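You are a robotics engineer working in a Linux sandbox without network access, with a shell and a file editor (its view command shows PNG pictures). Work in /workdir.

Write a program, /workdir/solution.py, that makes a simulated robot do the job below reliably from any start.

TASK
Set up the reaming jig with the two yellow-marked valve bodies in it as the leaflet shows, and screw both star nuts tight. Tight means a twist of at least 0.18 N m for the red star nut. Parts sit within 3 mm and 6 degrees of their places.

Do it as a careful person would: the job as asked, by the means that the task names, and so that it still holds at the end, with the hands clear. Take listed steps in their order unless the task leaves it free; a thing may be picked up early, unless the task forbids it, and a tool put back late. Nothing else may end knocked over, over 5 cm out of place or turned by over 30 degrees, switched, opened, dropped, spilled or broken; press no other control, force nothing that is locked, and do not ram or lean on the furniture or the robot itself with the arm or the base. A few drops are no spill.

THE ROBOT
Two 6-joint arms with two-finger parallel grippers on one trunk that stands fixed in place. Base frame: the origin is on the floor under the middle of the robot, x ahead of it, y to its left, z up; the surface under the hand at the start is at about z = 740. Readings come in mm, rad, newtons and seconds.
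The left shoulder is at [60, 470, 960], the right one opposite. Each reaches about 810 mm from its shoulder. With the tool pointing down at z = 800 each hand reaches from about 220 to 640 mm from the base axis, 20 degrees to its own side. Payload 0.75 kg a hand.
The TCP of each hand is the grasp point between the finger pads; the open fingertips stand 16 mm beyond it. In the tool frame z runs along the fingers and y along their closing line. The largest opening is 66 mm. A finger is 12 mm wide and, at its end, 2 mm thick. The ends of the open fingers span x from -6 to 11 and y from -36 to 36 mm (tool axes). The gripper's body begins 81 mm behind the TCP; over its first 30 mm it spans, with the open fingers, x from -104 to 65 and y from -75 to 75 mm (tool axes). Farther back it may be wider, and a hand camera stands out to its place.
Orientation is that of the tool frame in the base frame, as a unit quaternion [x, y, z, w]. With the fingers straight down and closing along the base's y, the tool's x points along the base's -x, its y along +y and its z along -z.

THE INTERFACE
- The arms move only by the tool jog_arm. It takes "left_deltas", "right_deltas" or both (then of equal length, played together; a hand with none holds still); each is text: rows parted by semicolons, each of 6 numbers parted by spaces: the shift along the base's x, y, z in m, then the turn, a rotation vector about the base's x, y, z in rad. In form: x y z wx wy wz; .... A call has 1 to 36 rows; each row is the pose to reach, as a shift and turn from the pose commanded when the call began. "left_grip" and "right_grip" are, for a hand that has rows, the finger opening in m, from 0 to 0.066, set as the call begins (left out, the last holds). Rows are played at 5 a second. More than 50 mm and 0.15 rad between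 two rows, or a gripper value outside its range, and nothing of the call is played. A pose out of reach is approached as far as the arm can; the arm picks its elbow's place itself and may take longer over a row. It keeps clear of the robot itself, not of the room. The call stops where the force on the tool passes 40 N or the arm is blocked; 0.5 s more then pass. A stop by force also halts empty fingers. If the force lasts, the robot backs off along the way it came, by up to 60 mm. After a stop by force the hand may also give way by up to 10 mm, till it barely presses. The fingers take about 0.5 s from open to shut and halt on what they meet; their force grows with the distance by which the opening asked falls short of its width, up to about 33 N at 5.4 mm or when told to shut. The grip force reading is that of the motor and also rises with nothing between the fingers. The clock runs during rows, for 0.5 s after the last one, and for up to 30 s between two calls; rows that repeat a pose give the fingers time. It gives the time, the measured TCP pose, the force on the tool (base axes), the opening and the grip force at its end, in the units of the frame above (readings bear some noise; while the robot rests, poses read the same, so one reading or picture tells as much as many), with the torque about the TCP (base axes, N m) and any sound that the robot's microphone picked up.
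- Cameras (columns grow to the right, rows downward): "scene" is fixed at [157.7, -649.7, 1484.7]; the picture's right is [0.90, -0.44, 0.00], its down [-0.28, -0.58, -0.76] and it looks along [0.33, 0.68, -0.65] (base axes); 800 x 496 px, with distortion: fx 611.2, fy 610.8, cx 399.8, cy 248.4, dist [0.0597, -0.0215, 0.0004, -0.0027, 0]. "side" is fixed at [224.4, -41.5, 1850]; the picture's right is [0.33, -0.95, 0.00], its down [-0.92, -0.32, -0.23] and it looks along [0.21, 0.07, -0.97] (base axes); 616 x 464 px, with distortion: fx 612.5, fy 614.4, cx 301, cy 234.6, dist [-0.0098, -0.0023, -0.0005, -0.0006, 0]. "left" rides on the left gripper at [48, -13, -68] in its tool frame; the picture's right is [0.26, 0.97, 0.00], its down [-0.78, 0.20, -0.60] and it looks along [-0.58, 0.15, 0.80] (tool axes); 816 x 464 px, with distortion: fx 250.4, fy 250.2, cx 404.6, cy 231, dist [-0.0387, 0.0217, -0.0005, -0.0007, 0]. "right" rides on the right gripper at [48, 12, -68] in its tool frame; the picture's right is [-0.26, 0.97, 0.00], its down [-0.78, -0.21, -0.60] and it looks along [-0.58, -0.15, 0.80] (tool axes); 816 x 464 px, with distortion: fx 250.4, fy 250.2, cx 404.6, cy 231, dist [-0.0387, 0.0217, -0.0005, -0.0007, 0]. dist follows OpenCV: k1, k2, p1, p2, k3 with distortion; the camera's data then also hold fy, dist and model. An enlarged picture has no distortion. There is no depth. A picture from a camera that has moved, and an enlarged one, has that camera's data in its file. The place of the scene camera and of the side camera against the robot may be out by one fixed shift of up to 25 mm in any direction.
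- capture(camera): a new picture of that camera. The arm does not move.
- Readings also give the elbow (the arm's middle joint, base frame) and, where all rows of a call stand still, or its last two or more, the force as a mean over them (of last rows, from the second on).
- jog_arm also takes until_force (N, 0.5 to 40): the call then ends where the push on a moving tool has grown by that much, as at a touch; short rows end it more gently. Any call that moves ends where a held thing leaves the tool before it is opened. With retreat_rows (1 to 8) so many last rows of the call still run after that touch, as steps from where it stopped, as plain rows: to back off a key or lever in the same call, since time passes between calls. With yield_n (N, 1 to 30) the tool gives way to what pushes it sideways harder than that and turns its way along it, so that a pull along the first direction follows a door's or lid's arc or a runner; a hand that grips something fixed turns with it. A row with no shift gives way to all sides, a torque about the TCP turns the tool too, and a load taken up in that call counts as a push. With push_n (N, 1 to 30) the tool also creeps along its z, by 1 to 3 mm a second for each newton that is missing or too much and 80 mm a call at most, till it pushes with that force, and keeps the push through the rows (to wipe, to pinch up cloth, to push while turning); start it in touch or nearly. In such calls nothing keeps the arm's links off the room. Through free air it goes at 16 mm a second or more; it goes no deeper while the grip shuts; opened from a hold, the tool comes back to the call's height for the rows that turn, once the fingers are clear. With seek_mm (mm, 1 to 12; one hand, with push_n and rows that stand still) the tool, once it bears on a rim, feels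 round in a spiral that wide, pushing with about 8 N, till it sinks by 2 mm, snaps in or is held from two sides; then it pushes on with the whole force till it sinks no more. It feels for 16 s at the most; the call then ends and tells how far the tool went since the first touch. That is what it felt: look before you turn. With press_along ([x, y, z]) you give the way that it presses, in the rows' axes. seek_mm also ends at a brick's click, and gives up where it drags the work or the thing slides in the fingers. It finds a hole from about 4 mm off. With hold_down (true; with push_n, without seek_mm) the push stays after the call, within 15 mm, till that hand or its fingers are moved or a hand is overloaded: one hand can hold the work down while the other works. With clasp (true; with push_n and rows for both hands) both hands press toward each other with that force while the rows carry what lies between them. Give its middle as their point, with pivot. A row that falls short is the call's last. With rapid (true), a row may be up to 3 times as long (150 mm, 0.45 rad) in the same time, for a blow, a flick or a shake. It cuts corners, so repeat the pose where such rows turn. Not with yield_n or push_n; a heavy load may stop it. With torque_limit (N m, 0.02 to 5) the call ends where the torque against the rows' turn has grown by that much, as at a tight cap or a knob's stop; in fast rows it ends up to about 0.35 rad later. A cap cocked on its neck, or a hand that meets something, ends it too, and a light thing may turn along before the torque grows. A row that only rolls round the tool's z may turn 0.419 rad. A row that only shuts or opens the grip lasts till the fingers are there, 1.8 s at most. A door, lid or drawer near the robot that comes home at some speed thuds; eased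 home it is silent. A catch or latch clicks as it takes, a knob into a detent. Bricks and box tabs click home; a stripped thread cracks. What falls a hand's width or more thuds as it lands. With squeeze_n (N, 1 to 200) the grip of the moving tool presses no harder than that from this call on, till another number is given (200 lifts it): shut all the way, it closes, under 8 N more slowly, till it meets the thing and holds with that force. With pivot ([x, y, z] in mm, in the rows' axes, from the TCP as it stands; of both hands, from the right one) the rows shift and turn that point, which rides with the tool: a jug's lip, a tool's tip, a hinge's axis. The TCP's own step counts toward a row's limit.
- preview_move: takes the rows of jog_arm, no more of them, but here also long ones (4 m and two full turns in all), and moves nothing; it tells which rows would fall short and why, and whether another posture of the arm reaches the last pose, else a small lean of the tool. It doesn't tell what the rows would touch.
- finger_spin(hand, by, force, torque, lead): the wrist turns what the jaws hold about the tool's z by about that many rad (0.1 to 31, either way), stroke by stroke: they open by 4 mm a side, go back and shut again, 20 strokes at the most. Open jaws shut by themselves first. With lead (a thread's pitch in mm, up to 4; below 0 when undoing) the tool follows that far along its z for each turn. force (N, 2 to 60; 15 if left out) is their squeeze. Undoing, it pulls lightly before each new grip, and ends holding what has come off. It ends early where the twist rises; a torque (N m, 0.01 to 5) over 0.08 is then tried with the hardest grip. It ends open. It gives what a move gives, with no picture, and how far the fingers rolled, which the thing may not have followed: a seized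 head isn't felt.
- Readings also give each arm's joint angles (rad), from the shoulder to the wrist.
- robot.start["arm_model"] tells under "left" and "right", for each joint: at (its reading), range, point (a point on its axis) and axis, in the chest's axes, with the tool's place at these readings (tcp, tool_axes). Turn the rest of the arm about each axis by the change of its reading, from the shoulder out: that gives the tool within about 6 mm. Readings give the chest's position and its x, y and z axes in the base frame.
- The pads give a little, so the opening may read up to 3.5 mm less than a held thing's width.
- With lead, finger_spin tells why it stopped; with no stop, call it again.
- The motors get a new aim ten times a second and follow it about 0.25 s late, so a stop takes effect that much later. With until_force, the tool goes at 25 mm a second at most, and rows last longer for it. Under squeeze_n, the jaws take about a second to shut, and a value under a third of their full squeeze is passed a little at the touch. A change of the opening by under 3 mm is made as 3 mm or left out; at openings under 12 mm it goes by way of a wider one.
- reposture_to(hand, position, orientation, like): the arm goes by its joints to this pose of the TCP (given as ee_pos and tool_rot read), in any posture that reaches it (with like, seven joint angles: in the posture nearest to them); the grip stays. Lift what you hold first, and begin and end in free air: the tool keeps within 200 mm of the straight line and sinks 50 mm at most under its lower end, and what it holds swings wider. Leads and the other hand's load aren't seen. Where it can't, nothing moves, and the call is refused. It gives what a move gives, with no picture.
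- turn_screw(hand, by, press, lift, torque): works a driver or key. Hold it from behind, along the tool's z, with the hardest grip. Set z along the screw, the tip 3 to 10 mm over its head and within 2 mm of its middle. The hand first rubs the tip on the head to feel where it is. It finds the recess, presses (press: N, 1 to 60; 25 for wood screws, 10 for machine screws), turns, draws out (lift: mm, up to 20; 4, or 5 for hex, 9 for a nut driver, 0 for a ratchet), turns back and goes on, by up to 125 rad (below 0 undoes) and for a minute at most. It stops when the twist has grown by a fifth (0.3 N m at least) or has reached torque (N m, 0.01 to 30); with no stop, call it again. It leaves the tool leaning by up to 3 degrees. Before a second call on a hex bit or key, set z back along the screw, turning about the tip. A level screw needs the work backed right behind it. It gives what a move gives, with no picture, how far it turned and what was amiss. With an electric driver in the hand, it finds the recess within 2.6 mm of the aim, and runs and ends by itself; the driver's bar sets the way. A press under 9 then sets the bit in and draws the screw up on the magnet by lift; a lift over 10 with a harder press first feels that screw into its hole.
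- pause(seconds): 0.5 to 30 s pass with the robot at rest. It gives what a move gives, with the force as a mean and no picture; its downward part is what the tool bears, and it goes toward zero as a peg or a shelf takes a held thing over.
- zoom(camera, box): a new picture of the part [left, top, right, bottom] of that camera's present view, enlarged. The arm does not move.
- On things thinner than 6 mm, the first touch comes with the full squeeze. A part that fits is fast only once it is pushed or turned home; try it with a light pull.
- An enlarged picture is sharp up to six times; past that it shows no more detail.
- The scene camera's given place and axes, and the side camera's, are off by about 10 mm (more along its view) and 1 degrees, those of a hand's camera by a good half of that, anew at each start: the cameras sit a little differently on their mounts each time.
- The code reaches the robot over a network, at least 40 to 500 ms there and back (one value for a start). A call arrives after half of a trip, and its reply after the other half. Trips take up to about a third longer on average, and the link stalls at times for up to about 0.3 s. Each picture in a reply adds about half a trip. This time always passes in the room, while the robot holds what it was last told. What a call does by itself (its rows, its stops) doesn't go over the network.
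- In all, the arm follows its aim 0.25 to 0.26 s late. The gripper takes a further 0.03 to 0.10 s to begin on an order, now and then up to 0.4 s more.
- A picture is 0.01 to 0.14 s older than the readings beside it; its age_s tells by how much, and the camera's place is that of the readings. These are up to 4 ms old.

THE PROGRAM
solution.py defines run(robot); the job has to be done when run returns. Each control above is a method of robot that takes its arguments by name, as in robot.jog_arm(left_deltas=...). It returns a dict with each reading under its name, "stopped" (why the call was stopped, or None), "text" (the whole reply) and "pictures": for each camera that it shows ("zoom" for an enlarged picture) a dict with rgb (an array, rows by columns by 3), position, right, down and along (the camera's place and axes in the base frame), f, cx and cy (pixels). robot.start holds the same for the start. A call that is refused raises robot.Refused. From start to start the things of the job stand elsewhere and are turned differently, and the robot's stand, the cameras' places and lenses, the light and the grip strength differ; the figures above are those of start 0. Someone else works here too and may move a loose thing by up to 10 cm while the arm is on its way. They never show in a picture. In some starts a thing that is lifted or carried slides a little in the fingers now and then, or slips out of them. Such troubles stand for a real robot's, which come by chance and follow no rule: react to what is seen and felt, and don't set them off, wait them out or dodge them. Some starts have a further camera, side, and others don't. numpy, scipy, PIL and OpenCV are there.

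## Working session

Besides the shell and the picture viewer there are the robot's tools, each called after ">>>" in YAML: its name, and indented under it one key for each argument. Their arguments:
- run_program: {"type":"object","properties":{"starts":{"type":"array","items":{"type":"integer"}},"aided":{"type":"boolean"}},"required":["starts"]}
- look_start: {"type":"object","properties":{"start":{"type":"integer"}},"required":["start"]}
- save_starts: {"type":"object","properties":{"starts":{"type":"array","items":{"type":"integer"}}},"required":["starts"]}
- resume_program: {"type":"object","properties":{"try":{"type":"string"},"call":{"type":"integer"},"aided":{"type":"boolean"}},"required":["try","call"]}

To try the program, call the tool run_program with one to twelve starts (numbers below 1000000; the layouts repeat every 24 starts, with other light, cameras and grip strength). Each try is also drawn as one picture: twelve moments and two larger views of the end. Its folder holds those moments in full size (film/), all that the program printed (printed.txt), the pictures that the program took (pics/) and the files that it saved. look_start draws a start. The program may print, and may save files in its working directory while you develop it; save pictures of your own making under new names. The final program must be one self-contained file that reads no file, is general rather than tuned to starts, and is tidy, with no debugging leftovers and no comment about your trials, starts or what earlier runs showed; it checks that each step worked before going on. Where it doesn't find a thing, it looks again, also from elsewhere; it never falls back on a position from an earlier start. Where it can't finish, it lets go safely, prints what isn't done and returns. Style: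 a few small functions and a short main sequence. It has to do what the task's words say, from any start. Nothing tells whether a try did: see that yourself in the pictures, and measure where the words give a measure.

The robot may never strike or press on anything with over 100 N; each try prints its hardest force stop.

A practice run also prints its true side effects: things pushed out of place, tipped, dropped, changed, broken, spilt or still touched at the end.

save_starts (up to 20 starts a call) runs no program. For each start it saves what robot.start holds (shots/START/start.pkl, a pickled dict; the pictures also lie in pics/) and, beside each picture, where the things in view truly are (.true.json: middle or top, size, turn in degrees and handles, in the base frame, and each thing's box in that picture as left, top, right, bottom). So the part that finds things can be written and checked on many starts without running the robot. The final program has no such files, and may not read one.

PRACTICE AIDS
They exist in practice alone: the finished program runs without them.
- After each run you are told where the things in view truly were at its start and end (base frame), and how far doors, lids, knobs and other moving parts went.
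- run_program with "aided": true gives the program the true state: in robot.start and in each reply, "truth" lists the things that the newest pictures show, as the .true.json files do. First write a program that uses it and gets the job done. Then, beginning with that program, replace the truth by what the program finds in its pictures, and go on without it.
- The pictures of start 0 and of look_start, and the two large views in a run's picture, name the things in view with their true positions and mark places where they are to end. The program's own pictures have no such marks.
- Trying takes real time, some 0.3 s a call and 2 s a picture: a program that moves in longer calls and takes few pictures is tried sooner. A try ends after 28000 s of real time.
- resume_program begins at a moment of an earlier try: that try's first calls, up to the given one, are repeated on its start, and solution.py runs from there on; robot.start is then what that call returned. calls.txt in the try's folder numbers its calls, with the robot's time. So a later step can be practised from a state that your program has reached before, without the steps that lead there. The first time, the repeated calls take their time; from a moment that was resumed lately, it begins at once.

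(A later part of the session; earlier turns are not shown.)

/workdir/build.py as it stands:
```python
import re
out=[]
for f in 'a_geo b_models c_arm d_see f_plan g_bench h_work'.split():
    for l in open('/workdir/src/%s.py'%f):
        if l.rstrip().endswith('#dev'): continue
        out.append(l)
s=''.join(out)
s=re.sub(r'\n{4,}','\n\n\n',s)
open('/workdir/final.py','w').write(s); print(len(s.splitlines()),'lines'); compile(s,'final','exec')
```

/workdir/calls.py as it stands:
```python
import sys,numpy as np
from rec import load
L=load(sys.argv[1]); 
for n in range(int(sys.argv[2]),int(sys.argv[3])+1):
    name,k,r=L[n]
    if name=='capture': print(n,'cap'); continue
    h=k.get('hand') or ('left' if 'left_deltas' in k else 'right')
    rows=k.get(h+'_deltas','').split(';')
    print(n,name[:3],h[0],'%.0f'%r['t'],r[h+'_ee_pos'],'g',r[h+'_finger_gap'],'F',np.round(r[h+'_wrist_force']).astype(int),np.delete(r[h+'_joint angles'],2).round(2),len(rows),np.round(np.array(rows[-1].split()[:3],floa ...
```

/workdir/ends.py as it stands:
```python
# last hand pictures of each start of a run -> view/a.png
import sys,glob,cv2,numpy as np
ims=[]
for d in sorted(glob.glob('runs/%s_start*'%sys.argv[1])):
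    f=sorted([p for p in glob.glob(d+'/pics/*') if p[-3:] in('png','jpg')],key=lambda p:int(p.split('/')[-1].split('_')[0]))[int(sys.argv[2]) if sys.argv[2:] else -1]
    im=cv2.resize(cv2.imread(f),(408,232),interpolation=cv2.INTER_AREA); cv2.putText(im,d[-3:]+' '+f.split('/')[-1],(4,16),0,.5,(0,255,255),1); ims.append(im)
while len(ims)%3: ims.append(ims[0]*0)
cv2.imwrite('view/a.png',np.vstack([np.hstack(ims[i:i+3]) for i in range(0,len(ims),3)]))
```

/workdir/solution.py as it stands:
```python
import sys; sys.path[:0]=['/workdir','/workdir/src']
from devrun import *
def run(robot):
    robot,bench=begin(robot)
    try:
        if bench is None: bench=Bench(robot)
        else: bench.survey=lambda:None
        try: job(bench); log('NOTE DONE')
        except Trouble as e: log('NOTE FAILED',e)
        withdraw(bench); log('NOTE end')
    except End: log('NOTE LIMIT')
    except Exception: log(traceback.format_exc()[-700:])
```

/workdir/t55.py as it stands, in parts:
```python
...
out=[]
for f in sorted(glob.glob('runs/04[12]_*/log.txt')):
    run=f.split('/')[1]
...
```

```bash
cd /workdir; cp final.py solution.py; grep -E "TROUBLE|NOTE DONE|NOTE FAIL|NOTE sunk|NOTE lost|NOTE step|NOTE exam|Traceback" runs/045_*/log.txt | sed 's/runs\/045_start//; s/\/log.txt//' | cut -c1-170; python ends.py 045
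```

```text
300: 209   411 TROUBLE the vee block has gone
300: 642  1267 NOTE sunk 6.70 0.10 0.08 0.08
300: 758  1562 NOTE sunk 8.37 0.10 0.37 0.44
300: 804  1648 NOTE sunk 7.67 0.22 0.60 0.46
300: 806  1650 NOTE DONE
301: 190   392 TROUBLE the vee block has gone
301: 312   634 TROUBLE the valve body lies otherwise
301: 728  1446 NOTE sunk 6.70 0.08 0.09 0.02
301: 897  1822 NOTE sunk 8.54 0.32 0.36 0.45
301: 940  1906 NOTE sunk 7.60 0.18 0.63 0.55
301: 942  1908 NOTE DONE
302: 365   772 TROUBLE the bridge plate does not show
302: 379   799 NOTE examined 3 0.95 <460.2 377.8 738.1 y83.9 t0.1> [0.0 -0.0 1.0] 
302: 730  1620 NOTE sunk 6.70 0.11 0.15 0.07
302: 850  1940 NOTE sunk 8.32 0.12 0.40 0.43
302: 901  2042 NOTE sunk 7.60 0.27 0.52 0.60
302: 903  2043 NOTE DONE
303: 111   261 TROUBLE stopped in row 6 (left hand): the held thing left the tool; the commanded pose is now the measured one
303: 111   261 NOTE lost <367.4 84.5 788.4 y40.2 t0.1>
303: 130   295 NOTE examined 2 0.73 <323.4 97.2 750.4 y-33.9 t80.1> [0.4 0.9 0.2] 
303: 234   536 TROUBLE the vee block is not between the fingers
303: 248   564 NOTE examined 3 0.93 <629.1 -53.7 739.3 y76.1 t0.1> [0.0 0.0 1.0] 
303: 477  1059 TROUBLE stopped in row 4 (right hand): the held thing left the tool; the commanded pose is now the measured one
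303: 477  1059 NOTE lost <497.8 -305.5 762.1 y0.4 t0.9>
303: 491  1085 NOTE examined 3 0.74 <499.6 -320.1 753.7 y-13.2 t89.9> [0.7 0.8 -0.0] 
303: 749  1694 NOTE sunk 6.70 0.04 0.07 0.02
303: 863  2019 NOTE sunk 8.26 0.10 0.45 0.41
303: 917  2134 NOTE sunk 7.78 0.21 0.41 0.53
303: 919  2136 NOTE DONE
304:  60   128 TROUBLE the vee block has gone
304: 660  1400 NOTE sunk 6.70 0.04 0.03 0.03
304: 783  1715 NOTE sunk 8.26 0.08 0.56 0.54
304: 821  1789 NOTE sunk 7.50 0.15 0.45 0.58
304: 823  1791 NOTE DONE
305: 287   638 TROUBLE stopped in row 7 (left hand): the arm was blocked; the commanded pose is now the measured one
305: 338   729 TROUBLE the arm fell short
305: 550  1277 NOTE sunk 6.70 0.06 0.12 0.00
305: 750  1755 NOTE sunk 8.65 0.25 0.33 0.35
305: 791  1849 NOTE sunk 7.67 0.31 0.52 0.50
305: 793  1851 NOTE DONE
306: 603  1219 NOTE sunk 6.70 0.00 0.00 0.07
306: 784  1609 NOTE sunk 8.18 0.28 0.34 0.41
306: 819  1673 NOTE sunk 7.57 0.27 0.46 0.55
306: 821  1674 NOTE DONE
307: 548  1191 NOTE sunk 6.70 0.05 0.03 0.02
307: 658  1500 NOTE sunk 8.32 0.11 0.35 0.39
307: 700  1589 NOTE sunk 7.67 0.22 0.63 0.42
307: 702  1590 NOTE DONE
308: 107   196 TROUBLE stopped in row 5 (left hand): the held thing left the tool; the commanded pose is now the measured one
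308: 107   196 NOTE lost <315.6 41.0 758.7 y42.3 t0.4>
308: 118   213 NOTE examined 2 0.96 <309.4 32.3 738.3 y42.4 t0.1> [-0.0 -0.0 1.0] 
308: 182   327 TROUBLE the vee block is askew in the fingers
308: 194   344 TROUBLE the vee block lies otherwise
308: 369   663 TROUBLE stopped in row 1 (left hand): the held thing left the tool; the commanded pose is now the measured one
308: 369   663 NOTE lost <388.0 151.4 764.9 y99.5 t1.6>
308: 384   686 NOTE examined 3 0.99 <385.5 152.0 737.2 y99.4 t0.5> [-0.0 0.0 1.0] 
308: 552   979 TROUBLE stopped in row 5 (right hand): the held thing left the tool; the commanded pose is now the measured one
308: 552   979 NOTE lost <496.0 -183.1 761.9 y0.3 t0.3>
308: 566  1001 NOTE examined 3 0.93 <500.8 -189.9 739.5 y-0.0 t0.1> [0.0 0.0 1.0] 
308: 742  1429 NOTE sunk 6.70 0.03 0.05 0.07
308: 925  1818 NOTE sunk 8.33 0.27 0.34 0.41
308: 962  1883 NOTE sunk 7.62 0.25 0.33 0.37
308: 964  1885 NOTE DONE
310: 147   319 TROUBLE the vee block lies otherwise
310: 608  1437 NOTE sunk 6.70 0.03 0.07 0.04
310: 775  1881 NOTE sunk 8.28 0.27 0.34 0.44
310: 817  1976 NOTE sunk 7.67 0.24 0.36 0.36
310: 819  1978 NOTE DONE
311: 540  1119 NOTE sunk 6.70 0.03 0.04 0.04
311: 708  1505 NOTE sunk 8.18 0.16 0.33 0.34
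311: 750  1586 NOTE sunk 7.67 0.23 0.71 0.70
311: 752  1588 NOTE DONE
344: 357   703 TROUBLE the guide bush has gone
344: 622  1297 NOTE sunk 6.70 0.05 0.01 0.05
344: 865  1804 NOTE sunk 8.18 0.20 0.33 0.38
344: 906  1879 NOTE sunk 7.57 0.24 0.41 0.48
344: 908  1880 NOTE DONE
```

```bash
cd /workdir; awk '$1>=262 && $1<=350' runs/045_start305/log.txt | grep -vE "settle|fits" | cut -c1-260 | head -70; python calls.py 045_start305 284 289 | cut -c1-420; python calls.py 045_start305 336 340 | cut -c1-600
```

```text
 264   584    cal 0.91 [0.4 0.1 -0.5] [0.2 -0.2 0.0] 1.34
 264   584   in hand 0.91 [0.1 0.3 -0.6] [0.1 0.4 0.2] 26.90
 271   595   lower [0.6 0.5 -20.1] [1.6 -1.3 -10.5] [1.0 -0.6 -8.9] [0.1 0.5 -6.9] [0.5 1.6 -3.1] [-0.3 0.2 -1.0] [-0.7 0.2 -0.9] [-0.7 -0.0 -0.8]
 274   599    cal 0.93 [0.1 0.1 -0.0] [0.1 0.1 -0.1] 0.66
 274   599   seat 0.95 [-0.0 0.1 0.8] 0.52
 274   599 MOVE bridge plate <600.8 128.9 739.7 y91.2 t0.2> [0.0 10.0] <492.3 119.2 824.0 y-92.2 t0.0> left 40 2.29 <600.6 138.3 756.3 y-88.9 t30.0> <492.6 128.6 840.7 y-92.2 t30.0>
 281   626    cal 0.65 [0.5 -0.8 -0.2] [0.0 -0.1 -0.1] 3.51
 281   626   locate <600.8 128.9 739.7 y91.2 t0.2> <601.5 129.2 740.1 y91.3 t0.6> 0.95
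 285   633   gripped 39.50 40 [0.2 -0.5 0.4]
 287   638 TROUBLE stopped in row 7 (left hand): the arm was blocked; the commanded pose is now the measured one
 292   652    cal 0.73 [-0.6 0.8 0.2] [0.0 0.2 -0.1] 4.22
 292   652   in hand 0.87 [-0.1 -0.2 -0.0] [1.8 0.3 1.0] 39.50
 297   660   lower [0.1 1.6 -16.3] [0.7 -0.4 -8.1] [0.3 -0.8 -2.4] [0.3 -1.0 -0.8] [0.2 -0.7 -0.8] [0.0 -0.7 -0.8]
 299   664 MOVE bridge plate <340.0 200.7 740.8 y-90.1 t0.2> [0.0 10.0] <492.3 119.2 824.0 y-92.2 t0.0> left 40 0.09 <340.0 197.3 758.7 y89.9 t0.2> <492.1 115.8 842.0 y87.8 t0.0>
 303   669    cal 0.71 [-0.5 0.7 -0.5] [-0.1 0.1 -0.0] 2.42
 303   669   locate <340.0 200.7 740.8 y-90.1 t0.2> <340.2 200.3 740.1 y-90.1 t0.9> 0.89
 307   677   gripped 39.50 40 [-0.3 0.6 0.3]
 311   685    cal 1.00 [-0.1 0.4 -0.2] [0.1 0.0 0.0] 0.43
 311   685   in hand 0.85 [-0.1 -0.1 0.5] [-0.1 -0.5 -0.2] 39.50
 327   708   lower [-1.2 0.2 -49.0] [0.8 -1.3 -38.2] [-1.1 0.2 -37.0] [-0.3 0.5 -37.5] [-0.4 0.6 -37.9] [1.0 0.0 -34.0] [0.7 0.2 -32.1] [0.4 -0.5 -29.0] [0.1 -0.3 -28.5] [0.7 -0.8 -24.3] [0.7 -0.6 -19.6] [0.9 -0.9 -16.1] [0.8 -0.3 -12.1] [-0.7 0.7 -7.1] [-0.8 
 330   712    cal 0.87 [-0.5 0.1 0.7] [0.5 -0.1 0.1] 12.06
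 330   712   seat 0.92 [0.1 0.0 -0.0] 0.83
 330   712 MOVE guide bush <286.7 -59.2 740.0 y0.0 t0.1> [-50.0 10.0] <494.2 169.1 825.0 y-92.2 t0.0> left 30 0.45 <286.6 -58.9 770.7 y105.0 t16.0> <494.0 169.4 855.7 y132.8 t16.0>
 334   722    cal 0.84 [-1.6 0.1 0.2] [-0.0 0.1 0.1] 4.84
 334   722   locate <286.7 -59.2 740.0 y0.0 t0.1> <286.1 -60.3 740.2 y0.0 t0.3> 0.64
 338   729 TROUBLE the arm fell short
 338   729 MOVE guide bush <286.1 -60.3 740.2 y0.0 t0.3> [-50.0 10.0] <494.2 169.1 825.0 y-92.2 t0.0> left 30 0.54 <286.1 -59.9 770.9 y82.5 t16.3> <494.0 169.4 855.7 y132.8 t16.0>
 343   736    cal 0.83 [-1.3 -0.2 0.2] [0.0 0.1 0.1] 2.25
 343   736   locate <286.1 -60.3 740.2 y0.0 t0.3> <286.3 -60.2 740.2 y-0.0 t0.5> 0.71
 346   742   gripped 28.70 30 [0.6 0.7 -0.7]
 350   751    cal 0.75 [0.1 -0.1 -0.1] [0.4 0.2 -0.0] 9.12
 350   751   in hand 0.71 [0.4 0.1 -0.3] [-0.1 -2.3 0.0] 28.70
284 jog l 631 [569.7, 114.1, 746.5] g 53.5 F [ 1 -1  4] [0.5  1.07 0.93 0.44 0.91 1.8 ] 2 [-0.9  0.6 -1.2] 
285 jog l 633 [568.5, 115.0, 746.4] g 39.5 F [ 0 -1  6] [0.5  1.07 0.93 0.44 0.91 1.79] 4 [0. 0. 0.] 
286 jog l 635 [567.7, 116.6, 763.4] g 39.5 F [ 7 -4 -7] [0.5  1.03 0.94 0.42 0.94 1.81] 5 [ 5.  -3.8 46.1] 
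287 jog l 638 [551.4, 124.8, 773.9] g 39.5 F [-6  4 -2] [0.5  1.01 0.92 0.38 1.07 1.9 ] 14 [-111.8   -9.1  124. ] stopped in row 7 (left hand): the arm was blocked; the commanded pose 
288 jog l 642 [562.1, 122.0, 913.2] g 39.5 F [ 1  0 -6] [0.5  0.88 0.72 0.33 1.35 2.04] 12 [  5.6  -1.7 159.5] 
289 rep l 643 [563.3, 122.3, 915.2] g 39.5 F [ 1 -2 -3] [0.5  0.88 0.71 0.33 1.35 2.04] 1 [] 
336 jog l 726 [261.5, -98.6, 772.8] g 43.8 F [-2  6  2] [ 1.25  0.91  1.12 -0.1   0.8  -0.08] 3 [ -0.6  -0.8 -13. ] 
337 jog l 728 [261.6, -99.1, 772.5] g 43.8 F [-2  5  2] [ 1.25  0.92  1.12 -0.1   0.8  -0.08] 2 [ 0.  -0.2 -1. ] 
338 jog l 729 [261.8, -99.7, 772.5] g 43.8 F [-1  3  2] [ 1.25  0.92  1.12 -0.1   0.8  -0.08] 2 [-1.4  4.3 -5. ] 
339 jog l 731 [266.3, -105.2, 841.5] g 43.8 F [ 0  0 -3] [ 1.25  0.82  1.06 -0.11  0.93 -0.07] 6 [ 4.3 -8.  88.6] 
340 rep l 732 [266.7, -106.4, 843.0] g 43.8 F [ 2 -6  0] [ 1.25  0.82  1.06 -0.11  0.92 -0.07] 1 [] 
```

View /workdir/view/a.png

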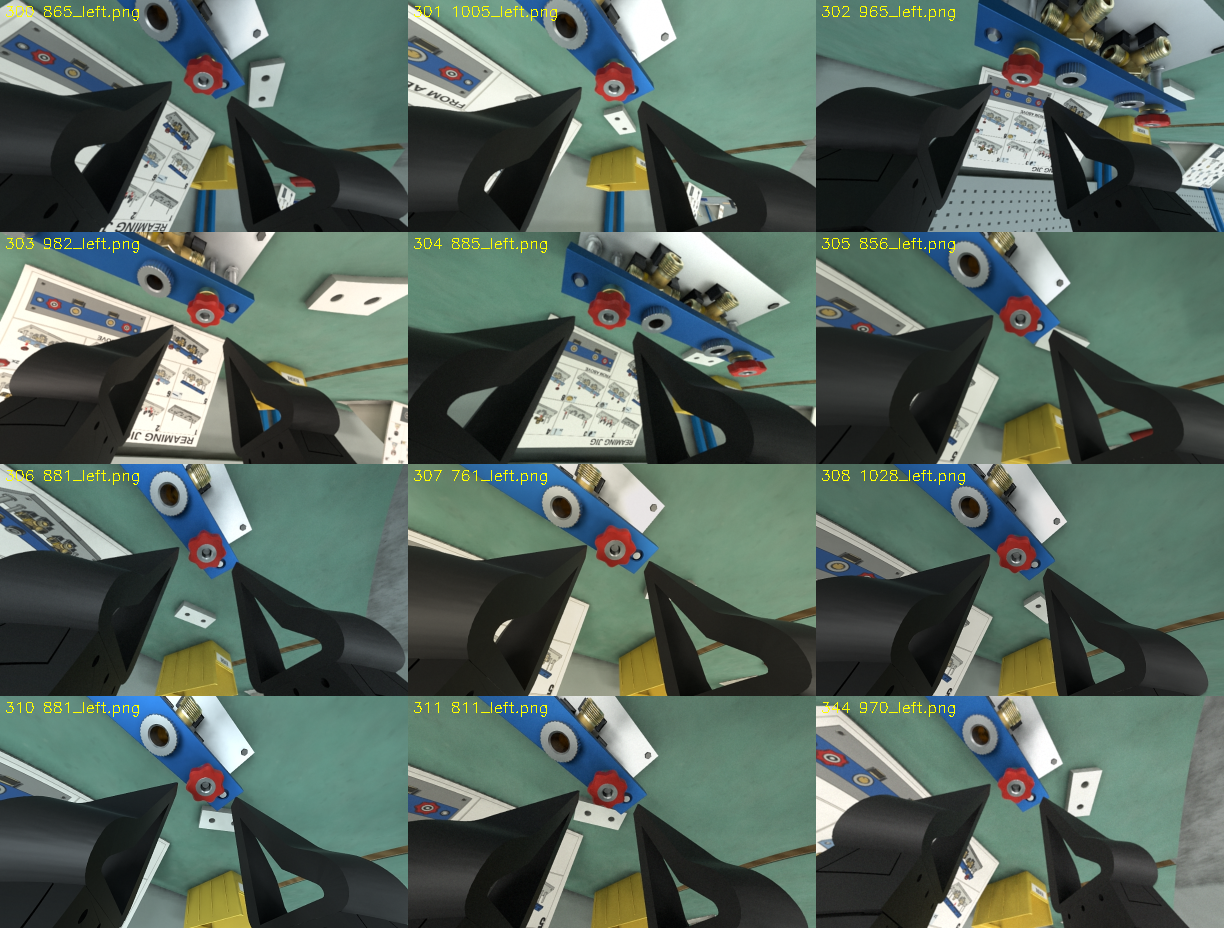

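```bash
cd /workdir; python build.py; cp final.py solution.py; diff final_039.py solution.py; grep -nE "#dev|log\(|dev\.|open\(|pickle|import " solution.py; grep -n "#" solution.py | grep -v -- "-----"; awk 'length>120' solution.py | wc -l; head -30 solution.py; python -m pyflakes solution.py 2>&1 | head; ls runs | sed 's/.*_start//' | sort -n | uniq | awk '$1>=324' | tr '\n' ' '
```

```text
2004 lines
2a3
> import re
598a600,604
>     def fell_short(self):
>         """Whether rows were out of reach, other than a first row by a slight turn, as after a hard twist."""
>         text = self.reply['text']
>         return 'out of reach' in text and not re.search(r'can: row 1 \([^)]* 0\.0 mm and 0\.0\d+ rad', text)
> 
611c617
<             if self.reply['stopped'] or 'out of reach' in self.reply['text']:
---
>             if self.reply['stopped'] or self.fell_short():
829a836,838
>             # A pale patch at the picture's border may be the corner of something large.
>             if sort == 'steel' and (blob[[0, -1]].any() or blob[:, [0, -1]].any()):
>                 continue
1046,1047c1055,1056
< def strain(arm, tools, rise):
<     """How awkward it is for the arm to work at each of these tool poses and straight above it."""
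---
> def strain(arm, tools, rise, weight):
>     """How awkward it is for the arm to work at each of these tool poses, and to lift a weight straight up."""
1056a1066,1067
>         # Stretched out, the shoulder is too weak to lift a heavy thing.
>         cost += (weight > 1) * (np.maximum(.3 - margin[:, 2], 0) / .04) ** 2
1076c1087,1088
<         self.costs = np.concatenate([strain(arm, self.tools, self.rise) + extra + bench.grudge(arm, self.tools)
---
>         lifted = kind.weight * (seat is None)
>         self.costs = np.concatenate([strain(arm, self.tools, self.rise, lifted) + extra + bench.grudge(arm, self.tools)
1456a1469,1470
> # A valve body is held by its round neck and may turn about it.
> ROLLS = [spin(0, 0, yaw) for yaw in (-.36, -.24, -.12, .12, .24, .36)]
1468c1482
<     guesses = [(guess, 2.), (guess, 6.)]
---
>     guesses = [(guess, 2.), (guess, 6.)] + [(guess @ roll, 2.) for roll in ROLLS if thing.kind is VALVE]
1472c1486,1487
<     place, share = max(fits, key=lambda fit: fit[1] + .1 * (fit is fits[0]))
---
>     unlikely = .15 * (thing.kind not in bench.upset)
>     place, share = max(fits, key=lambda fit: fit[1] + .1 * (fit is fits[0]) - unlikely * (fit[0][2, 2] < -.5))
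1535a1551,1552
>     if arm.held.kind is VALVE:
>         prior, slips = prior + spread(0, 0, 0, 0, 0, .1), slips + ROLLS
1551c1568
<         if height < 0 or stalls > (1 if not entry else 4 if inside else 2):
---
>         if height < 0 or stalls > (1 if height < 2 or not entry else 4 if inside else 2):
1557c1574
<         shift = (ring(1.2, 0, 3)[stalls % 3] * (stalls > 0) - miss * (.6, .6, 0)) * inside
---
>         shift = (ring(1.2, 0, 3)[stalls % 3] * (stalls > 0) - miss.clip(-2, 2) * (.6, .6, 0)) * inside
1580c1597,1599
<     for offset in AIMS:
---
>     for tries, offset in enumerate(AIMS):
>         if entry and arm.gap > arm.opening + SQUEEZE + 1.3:
>             raise Trouble(f'the {kind.name} is askew in the fingers')
1588c1607,1608
<         if height < max(.6 * entry, 3):
---
>         # The rim of a shallow seat is only a little higher than its bottom.
>         if height < (2 + tries / 4 if 0 < entry < 10 else max(.6 * entry, 3)):
1771c1791
<     costs = strain(arm, tools, 28) + bench.grudge(arm, tools) + 10 * np.array(ranks)
---
>     costs = strain(arm, tools, 28, kind.weight) + bench.grudge(arm, tools) + 10 * np.array(ranks)
1856a1877,1883
> def question(bench, thing):
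>     """Looks again at a thing that no hand can take, and puts it last among its kind."""
>     with suppress(Trouble):
>         locate(bench, bench.look_at(thing.middle, 0, 25 * DEG, 200).arm, thing)
>     thing.doubt *= 10
> 
> 
1873a1901
>             question(bench, things[0])
1965c1993
<         insist(3, screw, bench, nut, tight)
---
>         insist(4, screw, bench, nut, tight)
2:import math
3:import re
4:from collections import namedtuple
5:from contextlib import suppress
6:from functools import cached_property, lru_cache
7:from itertools import product
9:import cv2
10:import numpy as np
11:from numpy.linalg import inv, norm
12:from scipy.optimize import least_squares
13:from scipy.spatial import ConvexHull
14:from scipy.spatial.transform import Rotation
706:    tone = np.log(cv2.GaussianBlur(view.rgb.astype(np.float32), (0, 0), .7) + 10)
650:            # Overshooting sets a joint hunting, so the lead shrinks more readily than it grows.
834:            # Glare turns brass white, but never all of it.
836:            # A pale patch at the picture's border may be the corner of something large.
1066:        # Stretched out, the shoulder is too weak to lift a heavy thing.
1466:# Fingers that are told to shut all the way would shoot a slipping thing off the table.
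1469:# A valve body is held by its round neck and may turn about it.
1607:        # The rim of a shallow seat is only a little higher than its bottom.
1638:        # Nothing can sit lower than its seat: that much of the offset is an error of distance.
1721:    # Weak fingers ride over the lobes of a tight nut a little short of the full twist.
1990:    # One nut screwed home alone would tip the bridge, so both are run down before either is tightened.
0
"""Sets up the reaming jig with two valve bodies, as its leaflet shows. Units: mm, rad, N."""
import math
import re
from collections import namedtuple
from contextlib import suppress
from functools import cached_property, lru_cache
from itertools import product

import cv2
import numpy as np
from numpy.linalg import inv, norm
from scipy.optimize import least_squares
from scipy.spatial import ConvexHull
from scipy.spatial.transform import Rotation

PI, DEG = math.pi, math.pi / 180


class Trouble(Exception):
    """A step did not work."""


class Barred(Trouble):
    """A thing cannot be seen or reached."""


# ---------------------------------------------------------------- poses

def turn(x, y, z):
    """The rotation matrix of a rotation vector."""
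python3.13: No module named pyflakes
344 
```

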